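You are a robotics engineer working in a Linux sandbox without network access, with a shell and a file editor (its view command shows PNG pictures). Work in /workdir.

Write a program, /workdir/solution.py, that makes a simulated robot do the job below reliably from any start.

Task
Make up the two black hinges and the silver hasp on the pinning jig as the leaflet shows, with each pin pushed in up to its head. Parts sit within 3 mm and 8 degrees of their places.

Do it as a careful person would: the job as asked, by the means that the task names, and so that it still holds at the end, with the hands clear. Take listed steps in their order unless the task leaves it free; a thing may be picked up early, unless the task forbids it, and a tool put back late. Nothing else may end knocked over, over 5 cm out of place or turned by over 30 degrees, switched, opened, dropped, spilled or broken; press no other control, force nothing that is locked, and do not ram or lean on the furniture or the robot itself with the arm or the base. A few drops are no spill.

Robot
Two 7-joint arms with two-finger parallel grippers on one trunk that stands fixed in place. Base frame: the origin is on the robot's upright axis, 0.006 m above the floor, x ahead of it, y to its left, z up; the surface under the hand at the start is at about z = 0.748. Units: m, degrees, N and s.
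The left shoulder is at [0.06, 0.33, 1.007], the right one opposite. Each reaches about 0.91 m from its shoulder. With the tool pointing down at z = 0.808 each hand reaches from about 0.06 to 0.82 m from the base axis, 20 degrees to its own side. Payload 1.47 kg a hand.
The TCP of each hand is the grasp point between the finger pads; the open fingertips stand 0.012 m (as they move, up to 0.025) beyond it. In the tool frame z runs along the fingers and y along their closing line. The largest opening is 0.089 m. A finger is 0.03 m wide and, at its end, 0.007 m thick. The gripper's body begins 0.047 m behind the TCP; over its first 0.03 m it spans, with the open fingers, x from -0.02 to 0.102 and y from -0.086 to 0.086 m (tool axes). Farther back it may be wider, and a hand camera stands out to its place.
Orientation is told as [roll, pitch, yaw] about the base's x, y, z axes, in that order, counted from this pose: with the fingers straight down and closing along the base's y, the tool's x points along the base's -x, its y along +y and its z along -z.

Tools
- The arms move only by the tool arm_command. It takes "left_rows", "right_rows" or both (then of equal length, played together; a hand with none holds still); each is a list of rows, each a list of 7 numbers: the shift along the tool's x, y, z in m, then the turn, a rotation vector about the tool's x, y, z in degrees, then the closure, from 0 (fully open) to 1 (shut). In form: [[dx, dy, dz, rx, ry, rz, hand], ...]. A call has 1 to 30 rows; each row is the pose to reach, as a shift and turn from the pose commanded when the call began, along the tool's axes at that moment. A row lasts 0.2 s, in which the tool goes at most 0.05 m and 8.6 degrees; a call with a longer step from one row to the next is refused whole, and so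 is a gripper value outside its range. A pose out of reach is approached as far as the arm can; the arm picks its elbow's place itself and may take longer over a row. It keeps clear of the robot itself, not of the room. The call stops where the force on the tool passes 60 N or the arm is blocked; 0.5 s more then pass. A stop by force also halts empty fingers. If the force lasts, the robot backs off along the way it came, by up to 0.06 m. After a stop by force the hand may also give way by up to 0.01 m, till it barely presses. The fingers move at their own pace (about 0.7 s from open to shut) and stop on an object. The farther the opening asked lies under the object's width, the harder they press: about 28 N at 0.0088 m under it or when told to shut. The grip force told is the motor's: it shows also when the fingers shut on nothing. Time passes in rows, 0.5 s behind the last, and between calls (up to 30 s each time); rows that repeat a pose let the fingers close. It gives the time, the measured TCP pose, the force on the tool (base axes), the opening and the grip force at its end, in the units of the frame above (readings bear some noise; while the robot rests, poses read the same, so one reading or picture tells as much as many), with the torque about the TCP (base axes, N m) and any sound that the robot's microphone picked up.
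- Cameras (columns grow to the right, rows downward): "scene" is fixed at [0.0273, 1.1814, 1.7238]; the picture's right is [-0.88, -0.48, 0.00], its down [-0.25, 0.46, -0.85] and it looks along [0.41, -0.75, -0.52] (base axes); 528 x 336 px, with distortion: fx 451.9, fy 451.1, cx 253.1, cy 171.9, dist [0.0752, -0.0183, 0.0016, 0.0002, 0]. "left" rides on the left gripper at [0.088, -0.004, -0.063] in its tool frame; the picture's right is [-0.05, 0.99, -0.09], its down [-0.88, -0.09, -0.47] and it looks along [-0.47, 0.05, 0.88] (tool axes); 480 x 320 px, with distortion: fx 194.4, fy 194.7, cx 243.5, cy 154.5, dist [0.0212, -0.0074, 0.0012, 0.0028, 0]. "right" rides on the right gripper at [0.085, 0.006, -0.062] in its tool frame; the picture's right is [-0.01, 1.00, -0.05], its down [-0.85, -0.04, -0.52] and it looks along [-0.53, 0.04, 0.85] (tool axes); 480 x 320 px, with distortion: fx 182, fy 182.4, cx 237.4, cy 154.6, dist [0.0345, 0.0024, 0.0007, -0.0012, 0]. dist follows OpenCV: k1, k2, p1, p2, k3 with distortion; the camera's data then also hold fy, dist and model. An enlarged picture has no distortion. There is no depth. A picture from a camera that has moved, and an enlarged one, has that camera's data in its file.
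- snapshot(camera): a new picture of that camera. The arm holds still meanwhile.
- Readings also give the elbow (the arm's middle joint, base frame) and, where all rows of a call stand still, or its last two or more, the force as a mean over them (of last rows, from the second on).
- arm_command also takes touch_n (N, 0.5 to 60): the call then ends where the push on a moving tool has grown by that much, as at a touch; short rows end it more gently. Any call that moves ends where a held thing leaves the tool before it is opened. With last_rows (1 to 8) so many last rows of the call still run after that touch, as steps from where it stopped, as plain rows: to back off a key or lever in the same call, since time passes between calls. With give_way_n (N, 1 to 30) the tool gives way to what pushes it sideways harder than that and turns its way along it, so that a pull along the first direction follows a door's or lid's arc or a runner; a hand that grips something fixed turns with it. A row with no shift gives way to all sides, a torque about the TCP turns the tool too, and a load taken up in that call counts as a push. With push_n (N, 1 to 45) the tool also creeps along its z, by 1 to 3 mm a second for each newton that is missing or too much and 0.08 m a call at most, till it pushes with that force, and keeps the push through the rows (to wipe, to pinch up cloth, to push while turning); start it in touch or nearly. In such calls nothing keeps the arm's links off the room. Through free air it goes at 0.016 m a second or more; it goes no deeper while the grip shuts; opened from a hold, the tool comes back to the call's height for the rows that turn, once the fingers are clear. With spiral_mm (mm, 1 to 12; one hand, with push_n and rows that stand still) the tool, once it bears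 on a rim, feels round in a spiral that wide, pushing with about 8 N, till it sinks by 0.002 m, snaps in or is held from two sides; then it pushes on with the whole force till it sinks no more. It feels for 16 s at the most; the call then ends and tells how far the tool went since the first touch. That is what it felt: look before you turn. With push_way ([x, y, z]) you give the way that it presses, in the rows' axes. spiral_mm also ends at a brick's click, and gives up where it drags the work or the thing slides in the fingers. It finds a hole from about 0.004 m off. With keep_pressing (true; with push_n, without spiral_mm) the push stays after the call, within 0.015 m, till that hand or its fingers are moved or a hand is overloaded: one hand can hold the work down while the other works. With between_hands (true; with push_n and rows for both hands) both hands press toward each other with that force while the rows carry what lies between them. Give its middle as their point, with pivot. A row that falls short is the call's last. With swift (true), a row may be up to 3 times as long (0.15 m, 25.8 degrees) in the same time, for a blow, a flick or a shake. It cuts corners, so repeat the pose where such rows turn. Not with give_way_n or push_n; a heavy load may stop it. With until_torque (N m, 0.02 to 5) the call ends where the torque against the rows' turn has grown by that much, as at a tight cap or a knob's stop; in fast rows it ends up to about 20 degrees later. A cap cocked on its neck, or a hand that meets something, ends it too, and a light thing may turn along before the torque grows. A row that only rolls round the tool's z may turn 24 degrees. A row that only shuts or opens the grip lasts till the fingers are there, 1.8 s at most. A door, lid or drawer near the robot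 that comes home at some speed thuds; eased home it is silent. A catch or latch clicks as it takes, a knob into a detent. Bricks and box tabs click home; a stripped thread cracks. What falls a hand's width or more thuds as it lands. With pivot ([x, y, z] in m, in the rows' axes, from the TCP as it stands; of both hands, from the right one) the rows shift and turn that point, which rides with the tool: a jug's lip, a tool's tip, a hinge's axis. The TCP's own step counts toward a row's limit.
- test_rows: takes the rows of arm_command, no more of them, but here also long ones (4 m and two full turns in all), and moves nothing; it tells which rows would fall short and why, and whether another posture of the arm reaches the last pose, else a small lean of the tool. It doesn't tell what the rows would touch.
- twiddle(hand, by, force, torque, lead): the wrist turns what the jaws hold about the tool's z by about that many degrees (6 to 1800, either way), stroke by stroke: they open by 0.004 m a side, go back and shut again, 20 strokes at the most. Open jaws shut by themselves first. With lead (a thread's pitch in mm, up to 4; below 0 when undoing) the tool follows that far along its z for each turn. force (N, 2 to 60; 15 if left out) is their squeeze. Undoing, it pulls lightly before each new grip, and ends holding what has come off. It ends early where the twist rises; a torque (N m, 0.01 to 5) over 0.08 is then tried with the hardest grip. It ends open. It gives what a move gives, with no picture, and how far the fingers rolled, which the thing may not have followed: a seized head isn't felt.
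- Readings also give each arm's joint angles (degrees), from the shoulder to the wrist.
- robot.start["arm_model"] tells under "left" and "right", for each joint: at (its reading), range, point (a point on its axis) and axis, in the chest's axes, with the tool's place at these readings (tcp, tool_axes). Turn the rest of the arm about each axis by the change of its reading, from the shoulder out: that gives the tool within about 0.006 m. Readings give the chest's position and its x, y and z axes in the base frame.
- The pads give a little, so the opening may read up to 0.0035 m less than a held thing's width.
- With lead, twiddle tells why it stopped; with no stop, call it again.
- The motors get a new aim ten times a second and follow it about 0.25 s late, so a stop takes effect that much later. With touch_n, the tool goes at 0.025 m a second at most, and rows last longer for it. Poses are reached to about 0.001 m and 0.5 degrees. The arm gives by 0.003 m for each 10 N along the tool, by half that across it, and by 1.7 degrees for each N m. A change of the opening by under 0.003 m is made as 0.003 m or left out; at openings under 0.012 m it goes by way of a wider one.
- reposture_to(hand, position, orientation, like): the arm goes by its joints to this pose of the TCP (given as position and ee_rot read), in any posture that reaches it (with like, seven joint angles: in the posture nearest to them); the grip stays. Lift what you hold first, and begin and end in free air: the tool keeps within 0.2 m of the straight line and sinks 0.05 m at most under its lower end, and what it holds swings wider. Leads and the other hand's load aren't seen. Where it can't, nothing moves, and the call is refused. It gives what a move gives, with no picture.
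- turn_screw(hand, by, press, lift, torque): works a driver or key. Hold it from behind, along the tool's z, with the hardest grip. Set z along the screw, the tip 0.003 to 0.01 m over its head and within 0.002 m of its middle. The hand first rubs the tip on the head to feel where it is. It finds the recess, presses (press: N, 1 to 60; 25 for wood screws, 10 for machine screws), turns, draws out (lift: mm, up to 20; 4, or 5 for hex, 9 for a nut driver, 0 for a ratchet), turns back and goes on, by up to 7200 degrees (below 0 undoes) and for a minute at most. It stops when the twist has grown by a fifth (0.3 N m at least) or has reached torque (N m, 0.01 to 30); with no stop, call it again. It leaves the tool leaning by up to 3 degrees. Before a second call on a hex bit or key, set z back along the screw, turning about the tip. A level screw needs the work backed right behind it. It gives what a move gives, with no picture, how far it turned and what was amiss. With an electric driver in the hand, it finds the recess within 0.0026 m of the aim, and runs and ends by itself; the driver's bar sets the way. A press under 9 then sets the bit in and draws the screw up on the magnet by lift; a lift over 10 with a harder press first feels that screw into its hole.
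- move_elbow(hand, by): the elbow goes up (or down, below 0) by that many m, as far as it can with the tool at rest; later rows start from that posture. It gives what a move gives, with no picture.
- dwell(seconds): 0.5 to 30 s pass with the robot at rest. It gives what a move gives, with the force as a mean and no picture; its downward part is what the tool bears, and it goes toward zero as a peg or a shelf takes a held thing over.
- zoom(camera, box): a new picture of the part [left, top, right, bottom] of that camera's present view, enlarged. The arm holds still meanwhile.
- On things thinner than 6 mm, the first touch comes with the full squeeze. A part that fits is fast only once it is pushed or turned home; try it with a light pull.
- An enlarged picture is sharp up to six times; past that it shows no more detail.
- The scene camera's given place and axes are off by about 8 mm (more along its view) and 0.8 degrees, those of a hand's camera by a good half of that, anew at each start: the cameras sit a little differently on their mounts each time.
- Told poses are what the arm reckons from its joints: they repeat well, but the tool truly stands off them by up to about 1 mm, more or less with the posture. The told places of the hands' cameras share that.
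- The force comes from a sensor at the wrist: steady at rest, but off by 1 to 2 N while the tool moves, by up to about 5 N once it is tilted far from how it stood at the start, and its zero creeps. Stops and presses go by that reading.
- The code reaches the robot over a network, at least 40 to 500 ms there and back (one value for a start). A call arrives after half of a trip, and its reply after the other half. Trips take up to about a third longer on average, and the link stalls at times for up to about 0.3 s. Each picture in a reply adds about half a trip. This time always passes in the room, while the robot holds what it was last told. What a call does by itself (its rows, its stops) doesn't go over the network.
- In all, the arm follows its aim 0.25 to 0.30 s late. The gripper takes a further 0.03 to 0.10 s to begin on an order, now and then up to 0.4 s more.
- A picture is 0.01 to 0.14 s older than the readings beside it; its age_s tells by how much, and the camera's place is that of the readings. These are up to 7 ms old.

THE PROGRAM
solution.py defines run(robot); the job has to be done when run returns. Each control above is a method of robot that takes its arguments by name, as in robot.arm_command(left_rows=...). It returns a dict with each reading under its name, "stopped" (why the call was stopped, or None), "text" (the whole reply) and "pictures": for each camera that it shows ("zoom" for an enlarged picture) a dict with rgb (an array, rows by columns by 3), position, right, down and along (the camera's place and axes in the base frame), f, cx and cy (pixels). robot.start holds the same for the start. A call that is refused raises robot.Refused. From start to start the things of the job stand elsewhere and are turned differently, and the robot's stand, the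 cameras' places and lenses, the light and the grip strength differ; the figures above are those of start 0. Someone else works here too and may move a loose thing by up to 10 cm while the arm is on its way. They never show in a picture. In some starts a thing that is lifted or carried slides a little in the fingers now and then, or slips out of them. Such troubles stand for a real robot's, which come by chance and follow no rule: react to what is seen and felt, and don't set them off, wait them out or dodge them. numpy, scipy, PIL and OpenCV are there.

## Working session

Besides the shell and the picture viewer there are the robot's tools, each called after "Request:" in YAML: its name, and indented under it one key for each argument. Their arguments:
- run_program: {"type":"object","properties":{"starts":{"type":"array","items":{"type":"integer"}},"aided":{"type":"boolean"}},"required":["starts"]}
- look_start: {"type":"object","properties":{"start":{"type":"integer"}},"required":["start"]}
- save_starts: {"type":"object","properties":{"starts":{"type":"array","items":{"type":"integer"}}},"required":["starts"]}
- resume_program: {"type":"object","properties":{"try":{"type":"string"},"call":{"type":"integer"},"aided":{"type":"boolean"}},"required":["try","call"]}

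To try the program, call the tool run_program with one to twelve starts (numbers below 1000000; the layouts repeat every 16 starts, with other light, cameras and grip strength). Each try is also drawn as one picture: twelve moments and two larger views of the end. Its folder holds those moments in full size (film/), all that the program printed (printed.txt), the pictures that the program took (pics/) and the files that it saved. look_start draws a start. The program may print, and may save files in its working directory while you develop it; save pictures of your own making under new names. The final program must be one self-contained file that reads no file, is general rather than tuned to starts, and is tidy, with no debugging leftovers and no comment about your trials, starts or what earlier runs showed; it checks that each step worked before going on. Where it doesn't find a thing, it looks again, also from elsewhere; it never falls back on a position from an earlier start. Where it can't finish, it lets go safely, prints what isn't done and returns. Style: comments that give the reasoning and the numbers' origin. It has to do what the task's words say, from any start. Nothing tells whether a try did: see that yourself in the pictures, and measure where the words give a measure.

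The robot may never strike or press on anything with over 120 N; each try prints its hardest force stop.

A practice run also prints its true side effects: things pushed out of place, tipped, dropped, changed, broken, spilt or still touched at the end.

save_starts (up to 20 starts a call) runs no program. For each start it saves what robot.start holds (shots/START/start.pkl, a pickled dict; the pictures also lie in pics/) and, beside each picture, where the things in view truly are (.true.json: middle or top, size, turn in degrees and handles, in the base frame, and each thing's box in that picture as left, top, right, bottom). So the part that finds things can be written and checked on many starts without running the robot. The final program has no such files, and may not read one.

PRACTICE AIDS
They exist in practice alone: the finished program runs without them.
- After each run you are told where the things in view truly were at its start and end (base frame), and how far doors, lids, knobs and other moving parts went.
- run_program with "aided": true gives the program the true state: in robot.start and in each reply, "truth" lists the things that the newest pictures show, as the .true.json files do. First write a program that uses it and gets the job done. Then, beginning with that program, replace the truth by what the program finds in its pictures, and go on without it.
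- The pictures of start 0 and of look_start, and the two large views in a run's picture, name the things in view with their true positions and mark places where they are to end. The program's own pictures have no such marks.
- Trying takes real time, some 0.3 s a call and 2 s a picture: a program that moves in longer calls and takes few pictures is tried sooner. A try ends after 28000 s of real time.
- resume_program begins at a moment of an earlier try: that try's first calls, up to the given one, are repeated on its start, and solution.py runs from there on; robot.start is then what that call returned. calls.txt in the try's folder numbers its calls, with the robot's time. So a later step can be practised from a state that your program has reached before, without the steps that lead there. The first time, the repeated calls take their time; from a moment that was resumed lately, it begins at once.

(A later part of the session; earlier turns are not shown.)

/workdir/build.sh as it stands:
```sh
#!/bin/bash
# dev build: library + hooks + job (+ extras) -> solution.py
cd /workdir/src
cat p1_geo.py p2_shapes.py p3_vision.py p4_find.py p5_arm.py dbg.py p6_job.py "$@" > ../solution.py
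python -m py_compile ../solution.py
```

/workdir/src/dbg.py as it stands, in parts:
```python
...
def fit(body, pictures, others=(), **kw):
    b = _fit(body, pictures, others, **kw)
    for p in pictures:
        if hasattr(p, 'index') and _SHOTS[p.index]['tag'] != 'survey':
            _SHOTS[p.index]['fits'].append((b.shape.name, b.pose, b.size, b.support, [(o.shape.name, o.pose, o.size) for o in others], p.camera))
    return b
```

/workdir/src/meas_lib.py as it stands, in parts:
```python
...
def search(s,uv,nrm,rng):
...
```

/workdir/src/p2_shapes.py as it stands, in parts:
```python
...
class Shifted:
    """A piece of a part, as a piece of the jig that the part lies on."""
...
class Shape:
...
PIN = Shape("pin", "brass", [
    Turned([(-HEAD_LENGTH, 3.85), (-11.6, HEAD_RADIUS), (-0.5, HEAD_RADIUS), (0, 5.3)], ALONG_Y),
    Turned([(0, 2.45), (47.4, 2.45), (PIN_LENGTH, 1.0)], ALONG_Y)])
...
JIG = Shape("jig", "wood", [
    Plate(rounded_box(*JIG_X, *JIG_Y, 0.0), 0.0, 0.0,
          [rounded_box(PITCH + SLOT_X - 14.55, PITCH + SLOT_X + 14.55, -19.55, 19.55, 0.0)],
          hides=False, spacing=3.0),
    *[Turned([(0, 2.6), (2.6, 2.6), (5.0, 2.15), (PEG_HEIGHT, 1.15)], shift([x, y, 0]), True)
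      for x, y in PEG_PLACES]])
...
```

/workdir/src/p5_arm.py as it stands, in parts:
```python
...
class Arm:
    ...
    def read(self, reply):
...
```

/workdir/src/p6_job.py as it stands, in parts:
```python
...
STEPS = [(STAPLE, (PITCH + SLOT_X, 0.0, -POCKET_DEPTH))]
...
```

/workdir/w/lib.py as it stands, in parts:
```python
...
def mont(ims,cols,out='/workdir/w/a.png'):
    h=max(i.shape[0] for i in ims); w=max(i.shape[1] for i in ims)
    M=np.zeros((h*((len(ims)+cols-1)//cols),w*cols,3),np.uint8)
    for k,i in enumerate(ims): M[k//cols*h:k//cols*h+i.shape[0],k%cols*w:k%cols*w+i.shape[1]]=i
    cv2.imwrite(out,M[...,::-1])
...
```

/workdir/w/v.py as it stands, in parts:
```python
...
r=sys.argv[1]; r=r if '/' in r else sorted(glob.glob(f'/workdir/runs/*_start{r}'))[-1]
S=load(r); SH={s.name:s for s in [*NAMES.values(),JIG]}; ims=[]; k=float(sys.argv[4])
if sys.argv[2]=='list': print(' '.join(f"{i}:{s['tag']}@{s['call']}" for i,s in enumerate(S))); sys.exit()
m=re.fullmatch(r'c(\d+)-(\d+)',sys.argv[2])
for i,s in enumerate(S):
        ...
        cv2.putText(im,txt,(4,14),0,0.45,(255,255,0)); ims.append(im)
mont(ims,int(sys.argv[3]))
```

Request:
run_program:
  starts: [16,19,26,31]
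  aided: true

```text
start 16: the program ran to its end; ended at 366 s after 242 calls; force stops 0; side effects: the hand isn't clear of hj pin1; picture: runs/012_start16/film.png
truly, at the start (base frame, m): outer hinge leaf middle [0.67, 0.193, 0.776], turned -136.0 degrees; inner hinge leaf middle [0.617, -0.156, 0.775], turned -155.0 degrees; long hinge pin middle [0.655, 0.038, 0.773], turned -97.0 degrees; outer hinge leaf middle [0.608, 0.134, 0.776], turned -136.0 degrees; inner hinge leaf middle [0.606, -0.257, 0.775], turned -95.0 degrees; long hinge pin middle [0.65, 0.002, 0.773], turned -97.0 degrees; outer hasp leaf middle [0.731, 0.253, 0.776], turned -136.0 degrees; slotted hasp strap middle [0.596, -0.377, 0.775], turned -95.0 degrees; long hinge pin middle [0.646, -0.035, 0.773], turned -97.0 degrees; trunk staple middle [0.71, -0.199, 0.762], turned -113.0 degrees; inner leaf board middle [0.604, -0.283, 0.758], turned -95.0 degrees
truly, at the end (base frame, m): outer hinge leaf middle [0.791, -0.019, 0.789], turned -97.0 degrees; inner hinge leaf middle [0.801, 0.067, 0.789], turned -99.0 degrees; long hinge pin middle [0.796, 0.088, 0.789], turned -96.0 degrees; outer hinge leaf middle [0.806, 0.107, 0.789], turned -95.0 degrees; inner hinge leaf middle [0.786, -0.059, 0.789], turned -97.0 degrees; long hinge pin middle [0.653, 0.001, 0.773], turned -97.0 degrees; outer hasp leaf middle [0.731, 0.253, 0.776], turned -136.0 degrees; slotted hasp strap middle [0.596, -0.377, 0.775], turned -95.0 degrees; long hinge pin middle [0.646, -0.035, 0.773], turned -97.0 degrees; trunk staple middle [0.765, -0.24, 0.793], turned -97.0 degrees; pin board middle [0.648, -0.026, 0.761], turned -97.0 degrees; outer leaf board middle [0.671, 0.195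, 0.759], turned -136.0 degrees; inner leaf board middle [0.604, -0.283, 0.758], turned -95.0 degrees; leaflet middle [0.974, -0.052, 0.886], turned -95.0 degrees

start 19: the program ran to its end; ended at 216 s after 119 calls; force stops 0; side effects: hj inner0 is still touched; picture: runs/012_start19/film.png
truly, at the start (base frame, m): outer hinge leaf middle [0.751, 0.209, 0.702], turned -102.0 degrees; inner hinge leaf middle [0.65, -0.156, 0.704], turned 103.0 degrees; long hinge pin middle [0.55, -0.343, 0.701], turned 100.0 degrees; outer hinge leaf middle [0.734, 0.128, 0.702], turned -102.0 degrees; inner hinge leaf middle [0.634, -0.087, 0.704], turned 103.0 degrees; long hinge pin middle [0.544, -0.309, 0.701], turned 100.0 degrees; outer hasp leaf middle [0.768, 0.291, 0.702], turned -102.0 degrees; slotted hasp strap middle [0.613, 0.006, 0.704], turned 103.0 degrees; long hinge pin middle [0.538, -0.274, 0.701], turned 100.0 degrees; trunk staple middle [0.525, 0.047, 0.69], turned -61.0 degrees; pin board middle [0.538, -0.283, 0.69], turned 100.0 degrees; inner leaf board middle [0.63, -0.066, 0.688], turned 103.0 degrees
truly, at the end (base frame, m): outer hinge leaf middle [0.751, 0.209, 0.702], turned -102.0 degrees; inner hinge leaf middle [0.795, 0.016, 0.724], turned -96.0 degrees; long hinge pin middle [0.55, -0.343, 0.701], turned 100.0 degrees; outer hinge leaf middle [0.798, 0.05, 0.713], turned -95.0 degrees; inner hinge leaf middle [0.634, -0.087, 0.704], turned 103.0 degrees; long hinge pin middle [0.544, -0.309, 0.701], turned 100.0 degrees; outer hasp leaf middle [0.768, 0.291, 0.702], turned -102.0 degrees; slotted hasp strap middle [0.613, 0.006, 0.704], turned 103.0 degrees; long hinge pin middle [0.538, -0.274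, 0.701], turned 100.0 degrees; trunk staple middle [0.77, -0.248, 0.716], turned -95.0 degrees; leaflet middle [0.976, -0.049, 0.799], turned -91.0 degrees; outer leaf board middle [0.752, 0.211, 0.687], turned -102.0 degrees; inner leaf board middle [0.63, -0.066, 0.688], turned 103.0 degrees; pin board middle [0.538, -0.283, 0.69], turned 100.0 degrees; large thumb nut middle [0.703, 0.456, 0.693], turned -115.0 degrees; guide plate middle [0.84, 0.471, 0.702], turned 65.0 degrees

start 26: the program ran to its end; ended at 661 s after 357 calls; force stops 0; side effects: none; picture: runs/012_start26/film.png
truly, at the start (base frame, m): outer hinge leaf middle [0.616, -0.227, 0.872], turned -81.0 degrees; inner hinge leaf middle [0.626, 0.46, 0.874], turned -125.0 degrees; long hinge pin middle [0.595, 0.125, 0.869], turned -76.0 degrees; outer hinge leaf middle [0.631, -0.321, 0.872], turned -81.0 degrees; inner hinge leaf middle [0.574, 0.388, 0.874], turned -125.0 degrees; long hinge pin middle [0.604, 0.087, 0.869], turned -76.0 degrees; outer hasp leaf middle [0.601, -0.134, 0.872], turned -81.0 degrees; slotted hasp strap middle [0.506, 0.293, 0.874], turned -125.0 degrees; long hinge pin middle [0.613, 0.049, 0.869], turned -76.0 degrees; trunk staple middle [0.47, 0.052, 0.857], turned 75.0 degrees; inner leaf board middle [0.56, 0.368, 0.856], turned -125.0 degrees; pin board middle [0.612, 0.059, 0.857], turned -76.0 degrees; outer leaf board middle [0.615, -0.225, 0.855], turned -81.0 degrees
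truly, at the end (base frame, m): outer hinge leaf middle [0.714, 0.227, 0.882], turned -82.0 degrees; inner hinge leaf middle [0.732, 0.076, 0.882], turned -86.0 degrees; long hinge pin middle [0.683, 0.204, 0.88], turned -82.0 degrees; outer hinge leaf middle [0.727, 0.112, 0.881], turned -82.0 degrees; inner hinge leaf middle [0.718, 0.191, 0.882], turned -85.0 degrees; long hinge pin middle [0.704, 0.09, 0.881], turned -81.0 degrees; outer hasp leaf middle [0.74, -0.003, 0.882], turned -83.0 degrees; slotted hasp strap middle [0.748, -0.065, 0.882], turned -83.0 degrees; long hinge pin middle [0.613, 0.049, 0.869], turned -76.0 degrees; trunk staple middle [0.75, -0.092, 0.885], turned 97.0 degrees; pin board middle [0.612, 0.059, 0.857], turned -76.0 degrees; outer leaf board middle [0.615, -0.225, 0.855], turned -81.0 degrees; leaflet middle [0.959, 0.003, 0.987], turned -83.0 degrees; inner leaf board middle [0.56, 0.368, 0.856], turned -125.0 degrees

start 31: the program ran to its end; ended at 381 s after 226 calls; force stops 0; side effects: none; picture: runs/012_start31/film.png
truly, at the start (base frame, m): outer hinge leaf middle [0.48, -0.16, 0.731], turned 76.0 degrees; inner hinge leaf middle [0.582, 0.182, 0.73], turned 92.0 degrees; long hinge pin middle [0.615, 0.046, 0.728], turned -99.0 degrees; outer hinge leaf middle [0.5, -0.079, 0.731], turned 76.0 degrees; inner hinge leaf middle [0.58, 0.262, 0.73], turned 92.0 degrees; long hinge pin middle [0.609, 0.009, 0.728], turned -99.0 degrees; outer hasp leaf middle [0.455, -0.25, 0.731], turned -26.0 degrees; slotted hasp strap middle [0.576, 0.369, 0.73], turned 92.0 degrees; long hinge pin middle [0.603, -0.027, 0.728], turned -99.0 degrees; trunk staple middle [0.65, -0.233, 0.717],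 turned 177.0 degrees; outer leaf board middle [0.479, -0.162, 0.715], turned 76.0 degrees; inner leaf board middle [0.579, 0.285, 0.714], turned 92.0 degrees; pin board middle [0.606, -0.018, 0.716], turned -99.0 degrees
truly, at the end (base frame, m): outer hinge leaf middle [0.713, 0.101, 0.742], turned -95.0 degrees; inner hinge leaf middle [0.721, 0.181, 0.742], turned -97.0 degrees; long hinge pin middle [0.705, 0.201, 0.742], turned -94.0 degrees; outer hinge leaf middle [0.724, 0.218, 0.742], turned -93.0 degrees; inner hinge leaf middle [0.58, 0.262, 0.73], turned 92.0 degrees; long hinge pin middle [0.609, 0.009, 0.728], turned -99.0 degrees; outer hasp leaf middle [0.455, -0.25, 0.731], turned -26.0 degrees; slotted hasp strap middle [0.576, 0.369, 0.73], turned 92.0 degrees; long hinge pin middle [0.603, -0.027, 0.728], turned -99.0 degrees; trunk staple middle [0.696, -0.104, 0.746], turned -95.0 degrees; inner leaf board middle [0.579, 0.285, 0.714], turned 92.0 degrees; outer leaf board middle [0.479, -0.162, 0.715], turned 76.0 degrees; pin board middle [0.606, -0.018, 0.716], turned -99.0 degrees; large thumb nut middle [0.545, 0.642, 0.72], turned -110.0 degrees
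```

```bash
cd /workdir/runs && for s in 16 19 26 31; do echo == $s; grep -v -E '^ +(File|~|\^|job\.|self\.|\(self)|Traceback|^$' 012_start$s/log.txt | tail -9 | cut -c1-230; done
```

```text
== 16
[232 354s]    at left [618.2   5.7 856. ] [ 26.4  27.5   4.6 108.7 -41.2  20.3  58.6] [ 220.9  244.9 1242.9]
[233 354s]   look pin [649.8   1.8 774.1] yaw -97.5 tilt 0.0 sup 0.99 | err [-0.2 -0.2  1.1] yaw -97.0 tilt 89
[235 356s]   look pin [650.2   1.5 773.9] yaw -97.4 tilt 0.0 sup 0.97 | err [ 0.2 -0.5  0.9] yaw -97.0 tilt 89
[240 363s]    grip miss [-0.37  0.42  0.62] [ 0.4 -0.7  0.3]
[241 364s]    gripped 13.299999999999999 12.67191741808902 [ 0.6 -0.9  0.3] 28.4
[242 366s]    TEXT stopped in row 4 (left hand): the held thing left the tool; the commanded pose is now the measured one
    arm.back_off(20 * Z)
    raise Trouble(f"the {self.name} arm was stopped: {stopped}")
<run_path>.Trouble: the left arm was stopped: stopped in row 4 (left hand): the held thing left the tool; the commanded pose is now the measured one
== 19
[115 207s]    grip miss [0.19 0.16 0.04] [-0.7 -0.8  1. ]
[116 209s]    gripped 10.8 10.713087631147324 [-0.7 -1.   1. ] 27.5
[118 216s]    at left [793.5  33.4 756.3] [ 12.6  65.5  15.8  64.3 -54.5  24.2  54.8] [ 336.8  253.1 1082.9]
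[119 216s]    jig [-0.65 -0.24 -0.3 ] [-0.    0.    0.02] sup 0.90
[119 216s]   held inner hinge leaf [795.5  17.2 728.9] yaw -94.4 tilt 7.0 sup 0.46 | err [0.5 1.2 4.9] yaw -96.0 tilt 15 slid [-2.05 -0.17 -0.91] [ 3.14 -6.04  1.25] 10.0
    held = self.line_up(arm, above, goal)
    held = self.see_load(arm, goal, watcher).moved(inverse(arm.pose))
    raise Trouble(f"the {body.shape.name} has shifted in the fingers")
<run_path>.Trouble: the inner hinge leaf has shifted in the fingers
== 26
[344 626s]   held hasp strap [748.2 -64.  908.2] yaw -83.1 tilt 0.2 sup 0.95 | err [0.2 1.  2.2] yaw -83.0 tilt 0 slid [-0.02 -0.02 -0.05] [ 0.   -0.    0.01] 11.6
[346 634s]    seat True [-0.46  0.04  2.08] [-0.5 -0.4  0.7]
[348 640s]    seat True [-0.52  0.35  2.08] [-0.3 -0.4  0.8]
[350 646s]    seat True [-0.61  0.07  2.09] [ 0.1 -0.7  0.7]
[352 651s]    seat True [-0.6   0.17  2.09] [-0.1 -0.2  0.9]
[357 660s]    jig [1.54 1.33 0.22] [-0.  -0.  -0.3] sup 0.62
[357 660s]   placed hasp strap [747.6 -63.1 883.9] yaw -83.3 tilt 0.4 sup 1.00 | err [-0.4  1.9  1.9] yaw -83.0 tilt 0 [-1.07 -0.04  2.35] [ 0.34  0.22 -0.09]
    raise Trouble(f"the {shape.name} doesn't sit in its place")
<run_path>.Trouble: the hasp strap doesn't sit in its place
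== 31
[216 364s]    jig [0.13 0.17 0.09] [-0.    0.   -0.03] sup 0.72
[216 364s]   held outer hinge leaf [712.7 101.2 753.1] yaw -94.6 tilt 0.2 sup 0.92 | err [-0.3  0.2  0.1] yaw -95.0 tilt 0 slid [ 0.01 -0.02  0.03] [ 0. -0.  0.] 11.5
[221 372s]    seat True [-0.06  0.13 -0.49] [-0.4  0.  -0.1]
[225 376s]    jig [-0.77 -0.83 -0.  ] [-0.    0.    0.28] sup 0.76
[225 376s]   placed outer hinge leaf [713.4 101.6 742.1] yaw -94.6 tilt 0.0 sup 0.95 | err [0.4 0.6 0.1] yaw -95.0 tilt 0 [ 0.18  0.53 -0.08] [-0.   0.   0.2]
[226 381s]    TEXT stopped in row 16 (right hand): the arm was blocked; the commanded pose is now the measured one
    arm.go(shift(Z * np.clip(place[2] - arm.place[2], 0, 80)) @ arm.aim, rest)
    raise Trouble(f"the {self.name} arm was stopped: {stopped}")
<run_path>.Trouble: the right arm was stopped: stopped in row 16 (right hand): the arm was blocked; the commanded pose is now the measured one
```

```bash
cd /workdir/runs && for s in 16 26 31; do echo == $s; awk '/watch/{p=1} p{print} /gap/{p=0}' 012_start$s/log.txt | awk '/push/{n++; if(n%3!=0 && $0 !~ /True/ ) {last=$0; next}} !/push/{ if(last) print last; last=""; n=0} {print}' | cut -c1-200 | sed 's/  */ /g' | head -18; done; cd ../w; python v.py 16 'c138-185' 3 1
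```

```text
== 16
[132 214s] watch 29.40862988606962 [ 677.39 -140.71 919.32] [ 0.37 0.2 -0.91]
[134 216s] jig [-0.22 -0.43 -0.29] [-0. 0. -0.24] sup 0.90
[135 216s] jig [-0.19 -0.27 0.42] [-0.07 0.09 -0. ] sup 0.89
[135 216s] held pin [731.5 93.6 796.9] yaw -96.2 tilt 0.6 sup 0.78 | err [-0.5 -0.4 -0.1] yaw -96.0 tilt 89 slid [-0.12 0.04 -0.67] [-0.49 -0. 0.47] 13.299999999999999
[137 218s] jig [-0.5 -0.2 -0.26] [-0. 0. -0.19] sup 0.92
[138 218s] jig [-0.24 -0.23 0.5 ] [-0.06 0.09 0.02] sup 0.91
[138 218s] held pin [734.4 94.1 789.1] yaw -96.9 tilt 0.5 sup 0.80 | err [-0.6 0.1 0.1] yaw -97.0 tilt 90 slid [-0.04 0.11 -0.24] [-0.02 0. -0.11] 13.299999999999999
[144 226s] push False [ 0.43 -48. -0.23] [ 0.33 -0.26 0.3 ] 13.299999999999999
[147 230s] push False [ 0.45 -43.85 -2.34] [-0.14 -9.08 0.7 ] 13.299999999999999
[150 235s] push False [ 0.38 -37.47 -3.77] [ -0.44 -12.54 0.6 ] 13.299999999999999
[153 239s] push False [ 0.68 -29.52 -3.59] [ 0.01 -12.89 0.4 ] 13.299999999999999
[156 244s] push False [ 0.69 -21.04 -3.13] [ -0.09 -12.9 0.6 ] 13.299999999999999
[159 248s] push False [ 0.21 -13.56 -1.89] [ -1.21 -16.25 2.6 ] 13.299999999999999
[162 252s] push False [ 0.2 -4.77 -1.05] [ -1.13 -15.24 3.1 ] 13.299999999999999
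[165 257s] push False [ 0.3 0.98 -0.74] [ -1.82 -22.16 5.3 ] 13.299999999999999
[167 260s] push False [ 0.21 4.67 -1.31] [ -2.27 -24.33 5.5 ] 13.299999999999999
[172 265s] jig [-0.46 0.23 0.12] [ 0. -0. -0.12] sup 0.62
[172 265s] gap 0.39 pin [794.7 86.8 789.3] yaw -96.7 tilt 0.0 sup 1.00 | err [-1.3 -1.2 0.3] yaw -96.0 tilt 91
== 26
[157 304s] watch 27.53821840232079 [ 649.24 -40.44 1011.86] [ 0.31 0.28 -0.91]
[159 307s] jig [-0.83 0.35 0.08] [-0. 0. -0.24] sup 0.88
[160 307s] jig [ 1.14 -0.92 -0.64] [-0.23 -0.01 -0.02] sup 0.82
[160 307s] held pin [649.9 200.9 889.3] yaw -82.3 tilt 0.5 sup 0.74 | err [-0.1 -0.1 0.3] yaw -82.0 tilt 90 slid [-0.7 0.54 -0.63] [0.22 0.01 0.68] 12.0
[163 312s] jig [-1.17 0.32 -0.06] [-0. 0. -0.18] sup 0.85
[164 312s] jig [ 1.09 -0.93 -0.66] [-0.22 -0.05 -0.03] sup 0.83
[164 312s] held pin [653.1 201.6 882. ] yaw -83.3 tilt 0.7 sup 0.72 | err [ 0.1 0.6 -0. ] yaw -83.0 tilt 90 slid [0.03 0.04 0.25] [-0.18 0. 0.08] 12.0
[168 320s] push False [ 0.78 -48.26 0.11] [ 0.74 -3.92 0.4 ] 12.0
[171 325s] push False [ 1.04 -44.05 -1.96] [ -1.46 -13.92 1.4 ] 12.0
[174 330s] push False [ 1.32 -38.28 -4.93] [ -1.57 -19.05 0. ] 12.0
[177 336s] push False [ 1.03 -30.43 -5.13] [ -1.74 -21.24 1.3 ] 12.0
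[180 341s] push False [ 1.37 -25.33 -5.01] [ -4.54 -30.38 4.7 ] 12.0
[179 339s] push False [ 1.27 -25.44 -4.86] [ -3.06 -23.91 2.9 ] 12.0
[185 348s] jig [-1.1 0.1 -0.14] [-0. -0. -0.1] sup 0.70
[185 348s] gap 25.53 pin [683.6 204.7 881.9] yaw -83.2 tilt 0.0 sup 0.80 | err [0.6 0.7 1.9] yaw -82.0 tilt 95
[266 492s] watch 24.181221644413068 [ 662.96 -155.08 1011.86] [ 0.31 0.28 -0.91]
[268 495s] jig [-0.89 0.31 -0.21] [-0. -0. -0.01] sup 0.71
[269 495s] jig [ 1.78 -1.14 -1. ] [-0.27 -0.05 0.08] sup 0.73
== 31
[155 272s] watch 34.69827593631242 [606.17 -31.85 872.18] [ 0.36 0.21 -0.91]
[157 275s] jig [0.16 0. 0.06] [-0. -0. -0.13] sup 0.88
[158 275s] jig [ 1.14 -0.21 0.6 ] [-0.33 0.18 -0.02] sup 0.92
[158 275s] held pin [655.3 205. 749.7] yaw -95.5 tilt 0.3 sup 0.76 | err [ 0.3 -0. -0.3] yaw -95.0 tilt 90 slid [-0.45 0.06 -0.84] [-0.21 -0. -0.66] 11.799999999999999
[160 276s] jig [-0.6 -0.15 -0.09] [-0. -0. -0.03] sup 0.88
[161 276s] jig [ 1.03 -0.17 0.59] [-0.3 0.14 -0.07] sup 0.91
[161 276s] held pin [658.3 204.3 743. ] yaw -94.7 tilt 0.6 sup 0.75 | err [ 0.3 -0.7 0. ] yaw -95.0 tilt 90 slid [-0.04 -0.02 0.51] [0.06 0. 0.04] 11.799999999999999
[168 286s] push False [ 0.84 -48.37 -0.81] [ 0.01 -2.51 -0.3 ] 11.799999999999999
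[171 290s] push False [ 0.74 -43.93 -3.48] [ 0.59 -9.48 -0.5 ] 11.799999999999999
[174 294s] push False [ 0.8 -36.95 -4.62] [ 0.28 -12.92 -1.2 ] 11.799999999999999
[177 299s] push False [ 0.81 -28.61 -5.12] [ -0.05 -13.75 -0.5 ] 11.799999999999999
[180 303s] push False [ 0.56 -19.89 -4.82] [ 0. -13.25 -0.8 ] 11.799999999999999
[183 307s] push False [ 0.43 -11.16 -4.23] [ 0.18 -12.93 -1.4 ] 11.799999999999999
[186 312s] push False [ 0.67 -3.24 -4.34] [ 0.01 -15.75 0. ] 11.799999999999999
[188 315s] push False [ 0.8 -0.57 -4.41] [ -0.93 -23.66 3.2 ] 11.799999999999999
[189 317s] TEXT stopped in row 4 (left hand): the held thing left the tool; the commanded pose is now the measured one
[189 317s] push True [ 0.77 16.71 7.38] [ 0.17 -0.89 0.1 ] 0.0
[190 318s] TEXT stopped in row 4 (left hand): the held thing left the tool; the commanded pose is now the measured one
```

View /workdir/w/a.png

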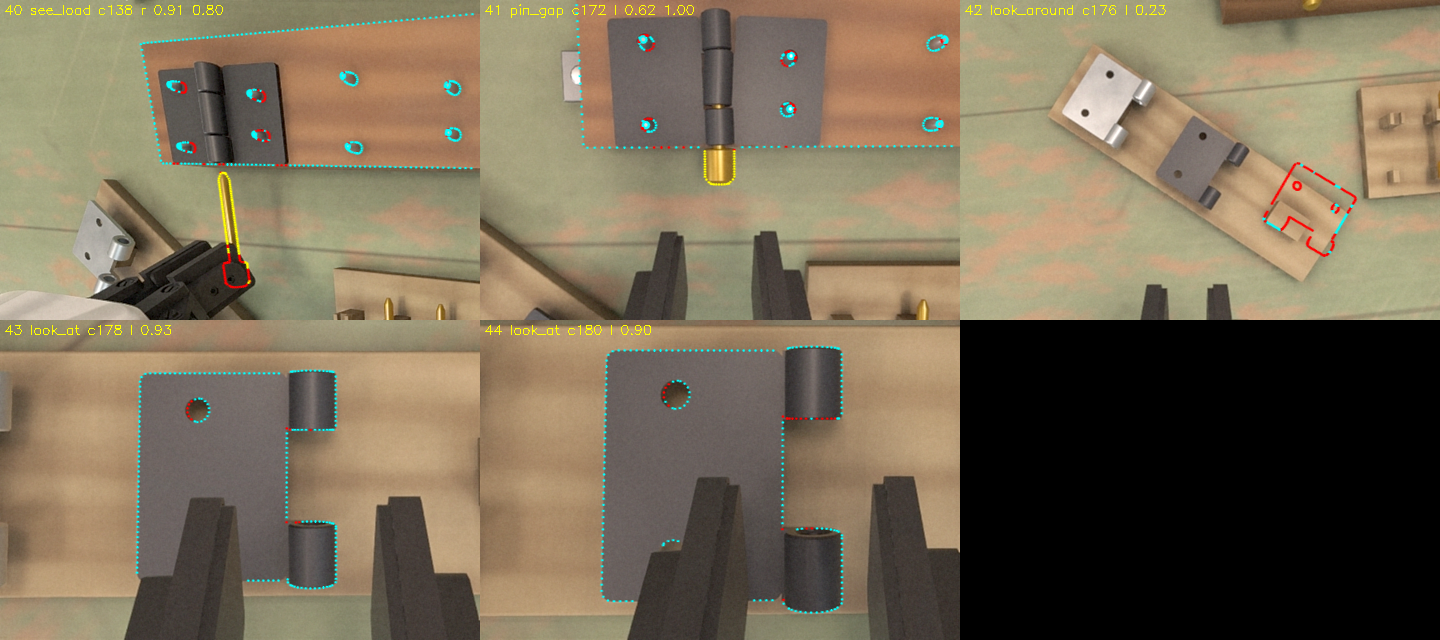

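```bash
cd /workdir && python - <<'EOF'
s=open('src/dbg.py').read()
s=s.replace("append((b.shape.name, b.pose,","append((b.shape.name + (str(len(b.shape.pieces)) if b.shape.name == 'jig' else ''), b.pose,")
open('src/dbg.py','w').write(s)
s=open('w/v.py').read()
s=s.replace("; k=float(sys.argv[4])","").replace("m=re.fullmatch(r'c","k=float(sys.argv[4])\nm=re.fullmatch(r'c")
s=s.replace("if sys.argv[2]=='list'","""_p=list(JIG.pieces); SH['jig%d'%len(_p)]=JIG
exec(re.search(r'STEPS = .*?\\n\\n',open('/workdir/src/p6_job.py').read(),re.S)[0])
for sh,pl in STEPS:
    _p=_p+[Shifted(q,pl,sh.colour=='black') for q in sh.pieces[:1 if sh is PIN else 9]]; SH['jig%d'%len(_p)]=Shape('jig','wood',_p)
if sys.argv[2]=='list'""")
s=s.replace("mont(ims,int(sys.argv[3]))","mont(ims,int(sys.argv[3]),os.environ.get('OUT','/workdir/w/a.png'))")
open('w/v.py','w').write(s)
EOF
cat > w/cat.py <<'EOF'
import cv2,sys,numpy as np
I=[cv2.imread(f) for f in sys.argv[1:]]; w=max(i.shape[1] for i in I)
cv2.imwrite('/workdir/w/a.png',np.vstack([np.pad(i,((0,0),(0,w-i.shape[1]),(0,0))) for i in I]))
EOF
cd w; OUT=b1.png python v.py 19 'c108-119' 3 1; OUT=b2.png python v.py 26 'c341-357' 3 1; python cat.py b1.png b2.png
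grep -E 'strap' ../runs/012_start26/log.txt | cut -c1-170; grep -E ' at right|repost' ../runs/012_start31/log.txt | tail -4; tail -2 ../runs/012_start31/calls.txt | cut -c1-300; cat ../runs/012_start31/printed.txt | tail -5 | cut -c1-300
```

```text
[43 79s]   part hasp strap [505.7 293.5 874.2] yaw -125.6 tilt 0.0 sup 0.94 | err [-0.3  0.5  0.2] yaw -125.0 tilt 0
[328 599s] STEP 8 hasp strap
[330 601s]   part hasp strap [506.4 293.  874. ] yaw -125.4 tilt 0.0 sup 0.94 | err [ 0.4  0.  -0. ] yaw -125.0 tilt 0
[332 605s]   look hasp strap [507.1 295.5 875.3] yaw -125.3 tilt 0.0 sup 0.93 | err [1.1 2.5 1.3] yaw -125.0 tilt 0
[334 608s]   look hasp strap [506.8 295.2 874.2] yaw -125.3 tilt 0.0 sup 0.96 | err [0.8 2.2 0.2] yaw -125.0 tilt 0
[342 624s]   held hasp strap [747.2 -63.6 912.9] yaw -83.8 tilt 3.5 sup 0.96 | err [0.2 1.4 1.9] yaw -84.0 tilt 3 slid [ 0.02 -0.19 -1.56] [-0.83  3.5  -0.68] 11.6
[344 626s]   held hasp strap [748.2 -64.  908.2] yaw -83.1 tilt 0.2 sup 0.95 | err [0.2 1.  2.2] yaw -83.0 tilt 0 slid [-0.02 -0.02 -0.05] [ 0.   -0.    0.01] 11.6
[357 660s]   placed hasp strap [747.6 -63.1 883.9] yaw -83.3 tilt 0.4 sup 1.00 | err [-0.4  1.9  1.9] yaw -83.0 tilt 0 [-1.07 -0.04  2.35] [ 0.34  0.22 -0.09]
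<run_path>.Trouble: the hasp strap doesn't sit in its place
[139 247s]    reposture left [ 24.8 -15.  -19.6 139.3  -8.4  35.    6.4] [  42.   358.2 1303. ]
[141 251s]    at right [550.3  10.9 887. ] [ 12.   16.8  21.4 123.7 -23.7  11.4  19.3] [ 184.9 -284.1 1272.9]
[202 344s]    at right [ 499.7 -145.6  812.8] [  -6.6   32.1   27.4  103.1   -0.6   69.3 -146.7] [ 257.2 -328.2 1231. ]
[212 361s]    at right [694.5  84.3 784.9] [ 48.1  60.7 -19.2  64.5  -1.6  38.3  46.4] [ 259.9 -132.8 1106.8]
225 375.8 s zoom
226 380.6 s arm_command
```

View /workdir/w/a.png

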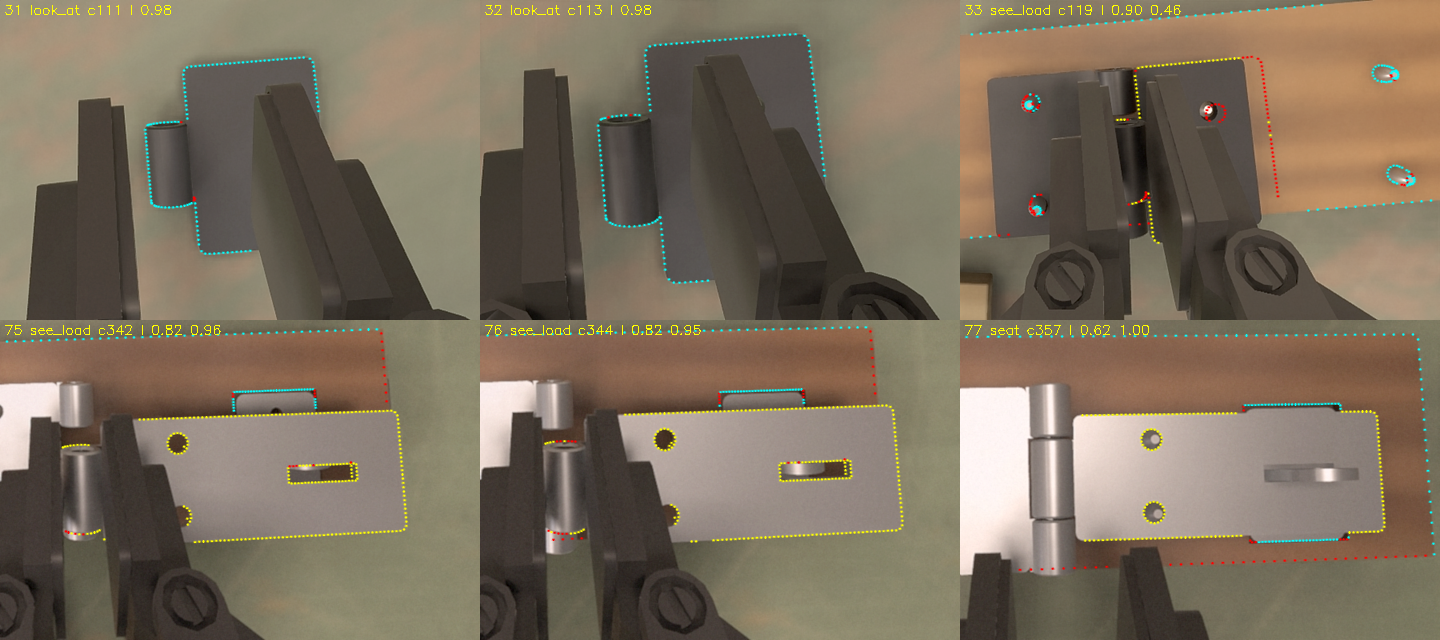

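```bash
cd /workdir/runs && for s in 16 26 31; do echo == $s; grep -E 'size|seat|placed|carry' 012_start$s/log.txt | sed -E 's/\[[0-9]+ [0-9]+s\]//; s/\(array.*//; s/  */ /g; s/yaw [-0-9.]+ tilt [0-9.]+//g' | cut -c1-150 | awk '/carry/{a=$3; next} /seat/{s=$0; next} /placed/{print a, substr(s,7,28), $0; next} {print}'; done; cd ../w; python - <<'EOF'
import cv2,glob
fs=sorted(glob.glob('/workdir/runs/012_start31/film/*'))[-2:]
import numpy as np
cv2.imwrite('a.png',np.hstack([cv2.imread(f) for f in fs]))
EOF
```

```text
== 16
 size 1.0940186046234732 [787.62 -38.26 782.95] -96.82627973990536
 size 1.09079474332291 [787.15 -38.71 783.24] -96.58631702257735
right True [-0.18 0.85 0.65] [-0.8  placed staple [ 764.3 -239. 793.3]  sup 0.83 | err [-0.7 1. 0.3]  [-0.26 0.43 0.15] [ 0. 0. -0.06]
left True [ 0.03 0.03 -0.16] [ 1.  placed outer hinge leaf [804.6 105.8 789.2]  sup 0.92 | err [-0.4 -0.2 0.2]  [ 0.15 0.28 -0.03] [-0. 0. 0.16]
left True [-0. 0.28 0.03] [ 0.7 -  placed inner hinge leaf [800. 66.9 789.3]  sup 0.89 | err [-1. -0.1 0.3]  [-0.29 0.21 0.05] [-0. 0. 0.11]
left True [0.34 0.62 0.07] [ 1.2   placed outer hinge leaf [790.2 -19.1 789.2]  sup 0.89 | err [-0.8 -0.1 0.2]  [ 0.24 0.45 -0.03] [0. 0. 0.02]
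right True [0.05 0.59 0.13] [-1. -  placed inner hinge leaf [785.4 -58.2 789.3]  sup 0.89 | err [-0.6 0.8 0.3]  [0.02 0.36 0.06] [-0. 0. -0.14]
== 26
 size 1.0032735354026796 [729.35 95.55 876.62] -83.27217830752183
 size 1.0046041650734339 [728.41 93.48 875.64] -83.085545423327
right True [ 0.4 -0.58 0.33] [0.1   placed staple [750.5 -90.5 885.4]  sup 0.88 | err [0.5 1.5 0.4]  [ 0.54 -0.54 0.07] [ 0. -0. -0.12]
left True [ 0.28 0.27 -0.26] [-0.  placed outer hinge leaf [713.5 227.2 881.7]  sup 0.92 | err [-0.5 0.2 -0.3]  [ 0.12 0.54 -0.08] [-0. 0. 0.23]
left True [ 0.16 -0.84 -0.16] [-0  placed inner hinge leaf [717.6 190.6 881.9]  sup 0.87 | err [-0.4 -0.4 -0.1]  [0.45 0.44 0.13] [-0. -0. -0.56]
right True [-0.36 0.38 -0.65] [-0.  placed outer hinge leaf [727.2 112.8 881.7]  sup 0.89 | err [ 0.2 0.8 -0.3]  [-0.17 0.5 -0.09] [-0. -0. 0.01]
left True [-0.05 -0.2 -0.05] [-0.  placed inner hinge leaf [730.6 76.4 881.9]  sup 0.90 | err [-0.4 0.4 -0.1]  [ 0.01 -0.43 0.11] [-0. 0. -0.17]
right True [-0.38 0.01 -0.44] [0.   placed outer hasp leaf [740.6 -1.9 881.8]  sup 0.70 | err [ 0.6 1.1 -0.2]  [-0.08 0.26 -0.02] [ 0. -0. 0.22]
left True [-0.6 0.17 2.09] [-0.1   placed hasp strap [747.6 -63.1 883.9]  sup 1.00 | err [-0.4 1.9 1.9]  [-1.07 -0.04 2.35] [ 0.34 0.22 -0.09]
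== 31
 size 1.0086153146961931 [711.49 83.85 736.24] -94.78348217788702
 size 1.0119795909383473 [711.33 83.35 736.61] -94.77156562388618
right True [0.16 0.26 0.44] [0.1 0  placed staple [ 696.2 -103.2 746. ]  sup 0.85 | err [0.2 0.8 0. ]  [0.46 0.42 0.31] [-0. 0. 0.29]
left True [-0.08 0.22 -0.51] [ 0.  placed outer hinge leaf [723. 217.8 742.1]  sup 0.94 | err [ 0. -0.2 0.1]  [-0.18 0.28 -0.08] [-0. -0. -0.33]
left True [-0.2 0.01 -0.36] [ 0.   placed inner hinge leaf [719.8 181.2 742.2]  sup 0.90 | err [-0.2 0.2 0.2]  [-0.09 0.29 0.05] [-0. 0. -0.16]
right True [-0.06 0.13 -0.49] [-0.  placed outer hinge leaf [713.4 101.6 742.1]  sup 0.95 | err [0.4 0.6 0.1]  [ 0.18 0.53 -0.08] [-0. 0. 0.2]
```

View /workdir/runs/012_start31/film.png

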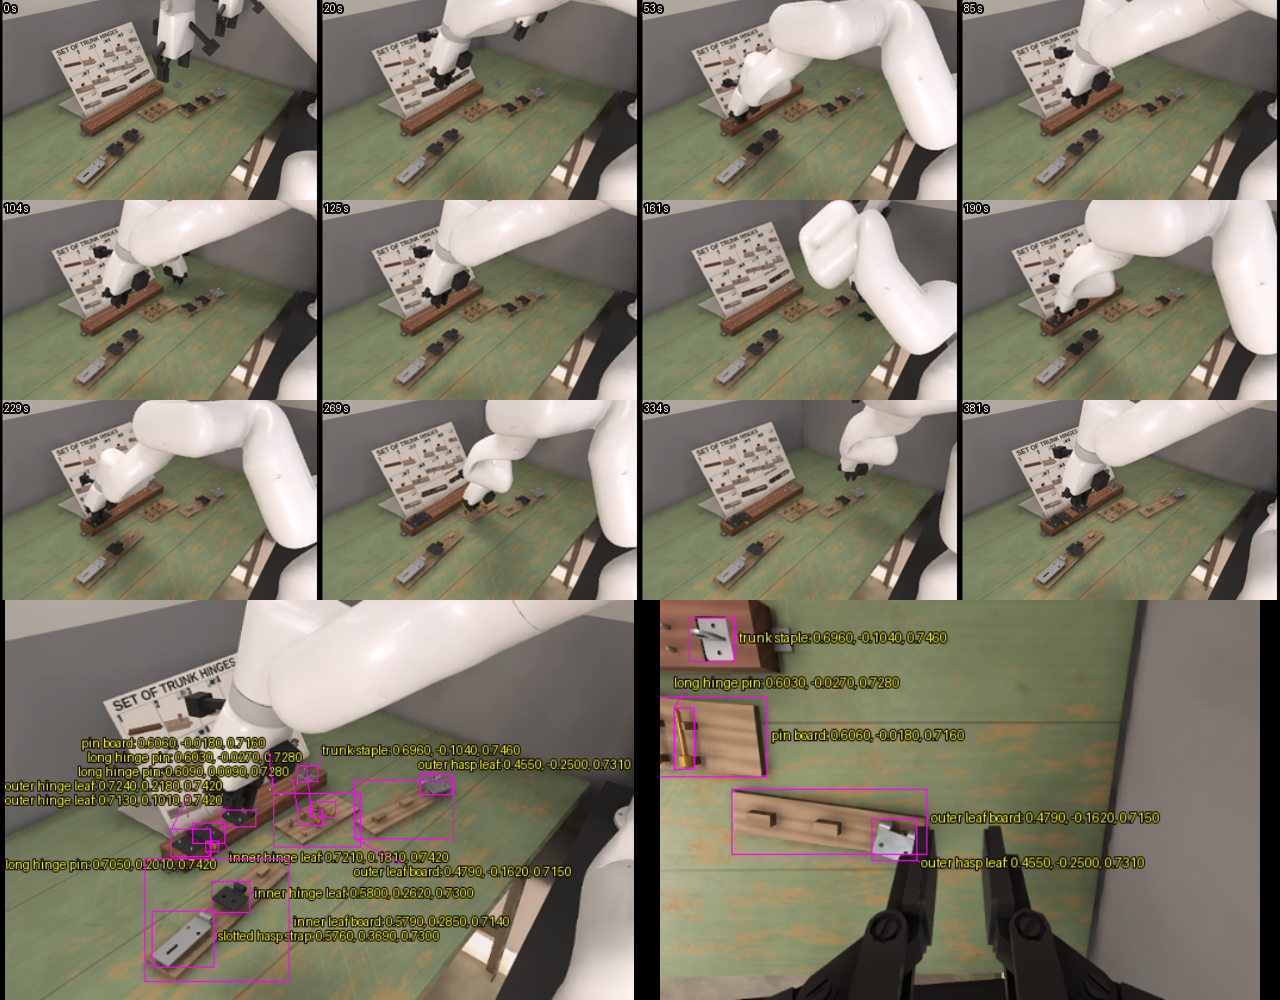

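```bash
cd /workdir && cat > src/t2.py <<'EOF'
def run(robot):
    s=robot.start
    print(s['right_joint angles'], s['right_elbow'], s['right_position'], s['right_force'], s['left_position'], s['left_elbow'])
    for by in (0.1,0.1):
        r=robot.move_elbow(hand='right',by=by); print(r['right_joint angles'], r['right_elbow'], r['right_position'], r['t'], r['text'][-200:])
EOF
./build.sh t2.py
```

```text
(no output)
```

Request:
resume_program:
  try: "012_start31"
  call: 226

```text
start 31: the program ran to its end; ended at 383 s after 2 calls; force stops 0; side effects: none; picture: runs/013_start31/film.png
truly, at the start (base frame, m): outer hinge leaf middle [0.48, -0.16, 0.731], turned 76.0 degrees; inner hinge leaf middle [0.582, 0.182, 0.73], turned 92.0 degrees; long hinge pin middle [0.615, 0.046, 0.728], turned -99.0 degrees; outer hinge leaf middle [0.5, -0.079, 0.731], turned 76.0 degrees; inner hinge leaf middle [0.58, 0.262, 0.73], turned 92.0 degrees; long hinge pin middle [0.609, 0.009, 0.728], turned -99.0 degrees; outer hasp leaf middle [0.455, -0.25, 0.731], turned -26.0 degrees; slotted hasp strap middle [0.576, 0.369, 0.73], turned 92.0 degrees; long hinge pin middle [0.603, -0.027, 0.728], turned -99.0 degrees; trunk staple middle [0.65, -0.233, 0.717], turned 177.0 degrees; outer leaf board middle [0.479, -0.162, 0.715], turned 76.0 degrees; inner leaf board middle [0.579, 0.285, 0.714], turned 92.0 degrees; pin board middle [0.606, -0.018, 0.716], turned -99.0 degrees
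truly, at the end (base frame, m): outer hinge leaf middle [0.713, 0.101, 0.742], turned -95.0 degrees; inner hinge leaf middle [0.721, 0.181, 0.742], turned -97.0 degrees; long hinge pin middle [0.705, 0.201, 0.742], turned -94.0 degrees; outer hinge leaf middle [0.724, 0.218, 0.742], turned -93.0 degrees; inner hinge leaf middle [0.58, 0.262, 0.73], turned 92.0 degrees; long hinge pin middle [0.609, 0.009, 0.728], turned -99.0 degrees; outer hasp leaf middle [0.455, -0.25, 0.731], turned -26.0 degrees; slotted hasp strap middle [0.576, 0.369, 0.73], turned 92.0 degrees; long hinge pin middle [0.603, -0.027, 0.728], turned -99.0 degrees; trunk staple middle [0.696, -0.104, 0.746], turned -95.0 degrees; inner leaf board middle [0.579, 0.285, 0.714], turned 92.0 degrees; outer leaf board middle [0.479, -0.162, 0.715], turned 76.0 degrees; pin board middle [0.606, -0.018, 0.716], turned -99.0 degrees; large thumb nut middle [0.545, 0.642, 0.72], turned -110.0 degrees
[35.7, -15.0, -35.9, 138.6, -17.7, 34.5, 17.0] [0.0501, -0.3751, 1.3011] [0.5259, -0.3397, 0.9553] [-0.3, -0.1, -0.3] [0.5179, 0.2926, 0.9635] [0.038, 0.3139, 1.303]
[35.7, -15.0, -35.9, 138.6, -17.7, 34.5, 17.0] [0.0501, -0.3751, 1.3011] [0.5258, -0.3397, 0.9553] 381.5 1, -0.3751, 1.3011]
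right hand out of reach, approached as far as the arm can: row 1
chest position: [-0.0, 0.0, 1.0071]
chest axes: [[1.0, 0.0, 0.0], [0.0, 1.0, 0.0], [0.0, 0.0, 1.0]]
stops so far: 1
[35.7, -15.0, -35.9, 138.6, -17.7, 34.5, 17.0] [0.0501, -0.3751, 1.3011] [0.5258, -0.3397, 0.9553] 382.5 1, -0.3751, 1.3011]
right hand out of reach, approached as far as the arm can: row 1
chest position: [-0.0, 0.0, 1.0071]
chest axes: [[1.0, 0.0, 0.0], [0.0, 1.0, 0.0], [0.0, 0.0, 1.0]]
stops so far: 1
```

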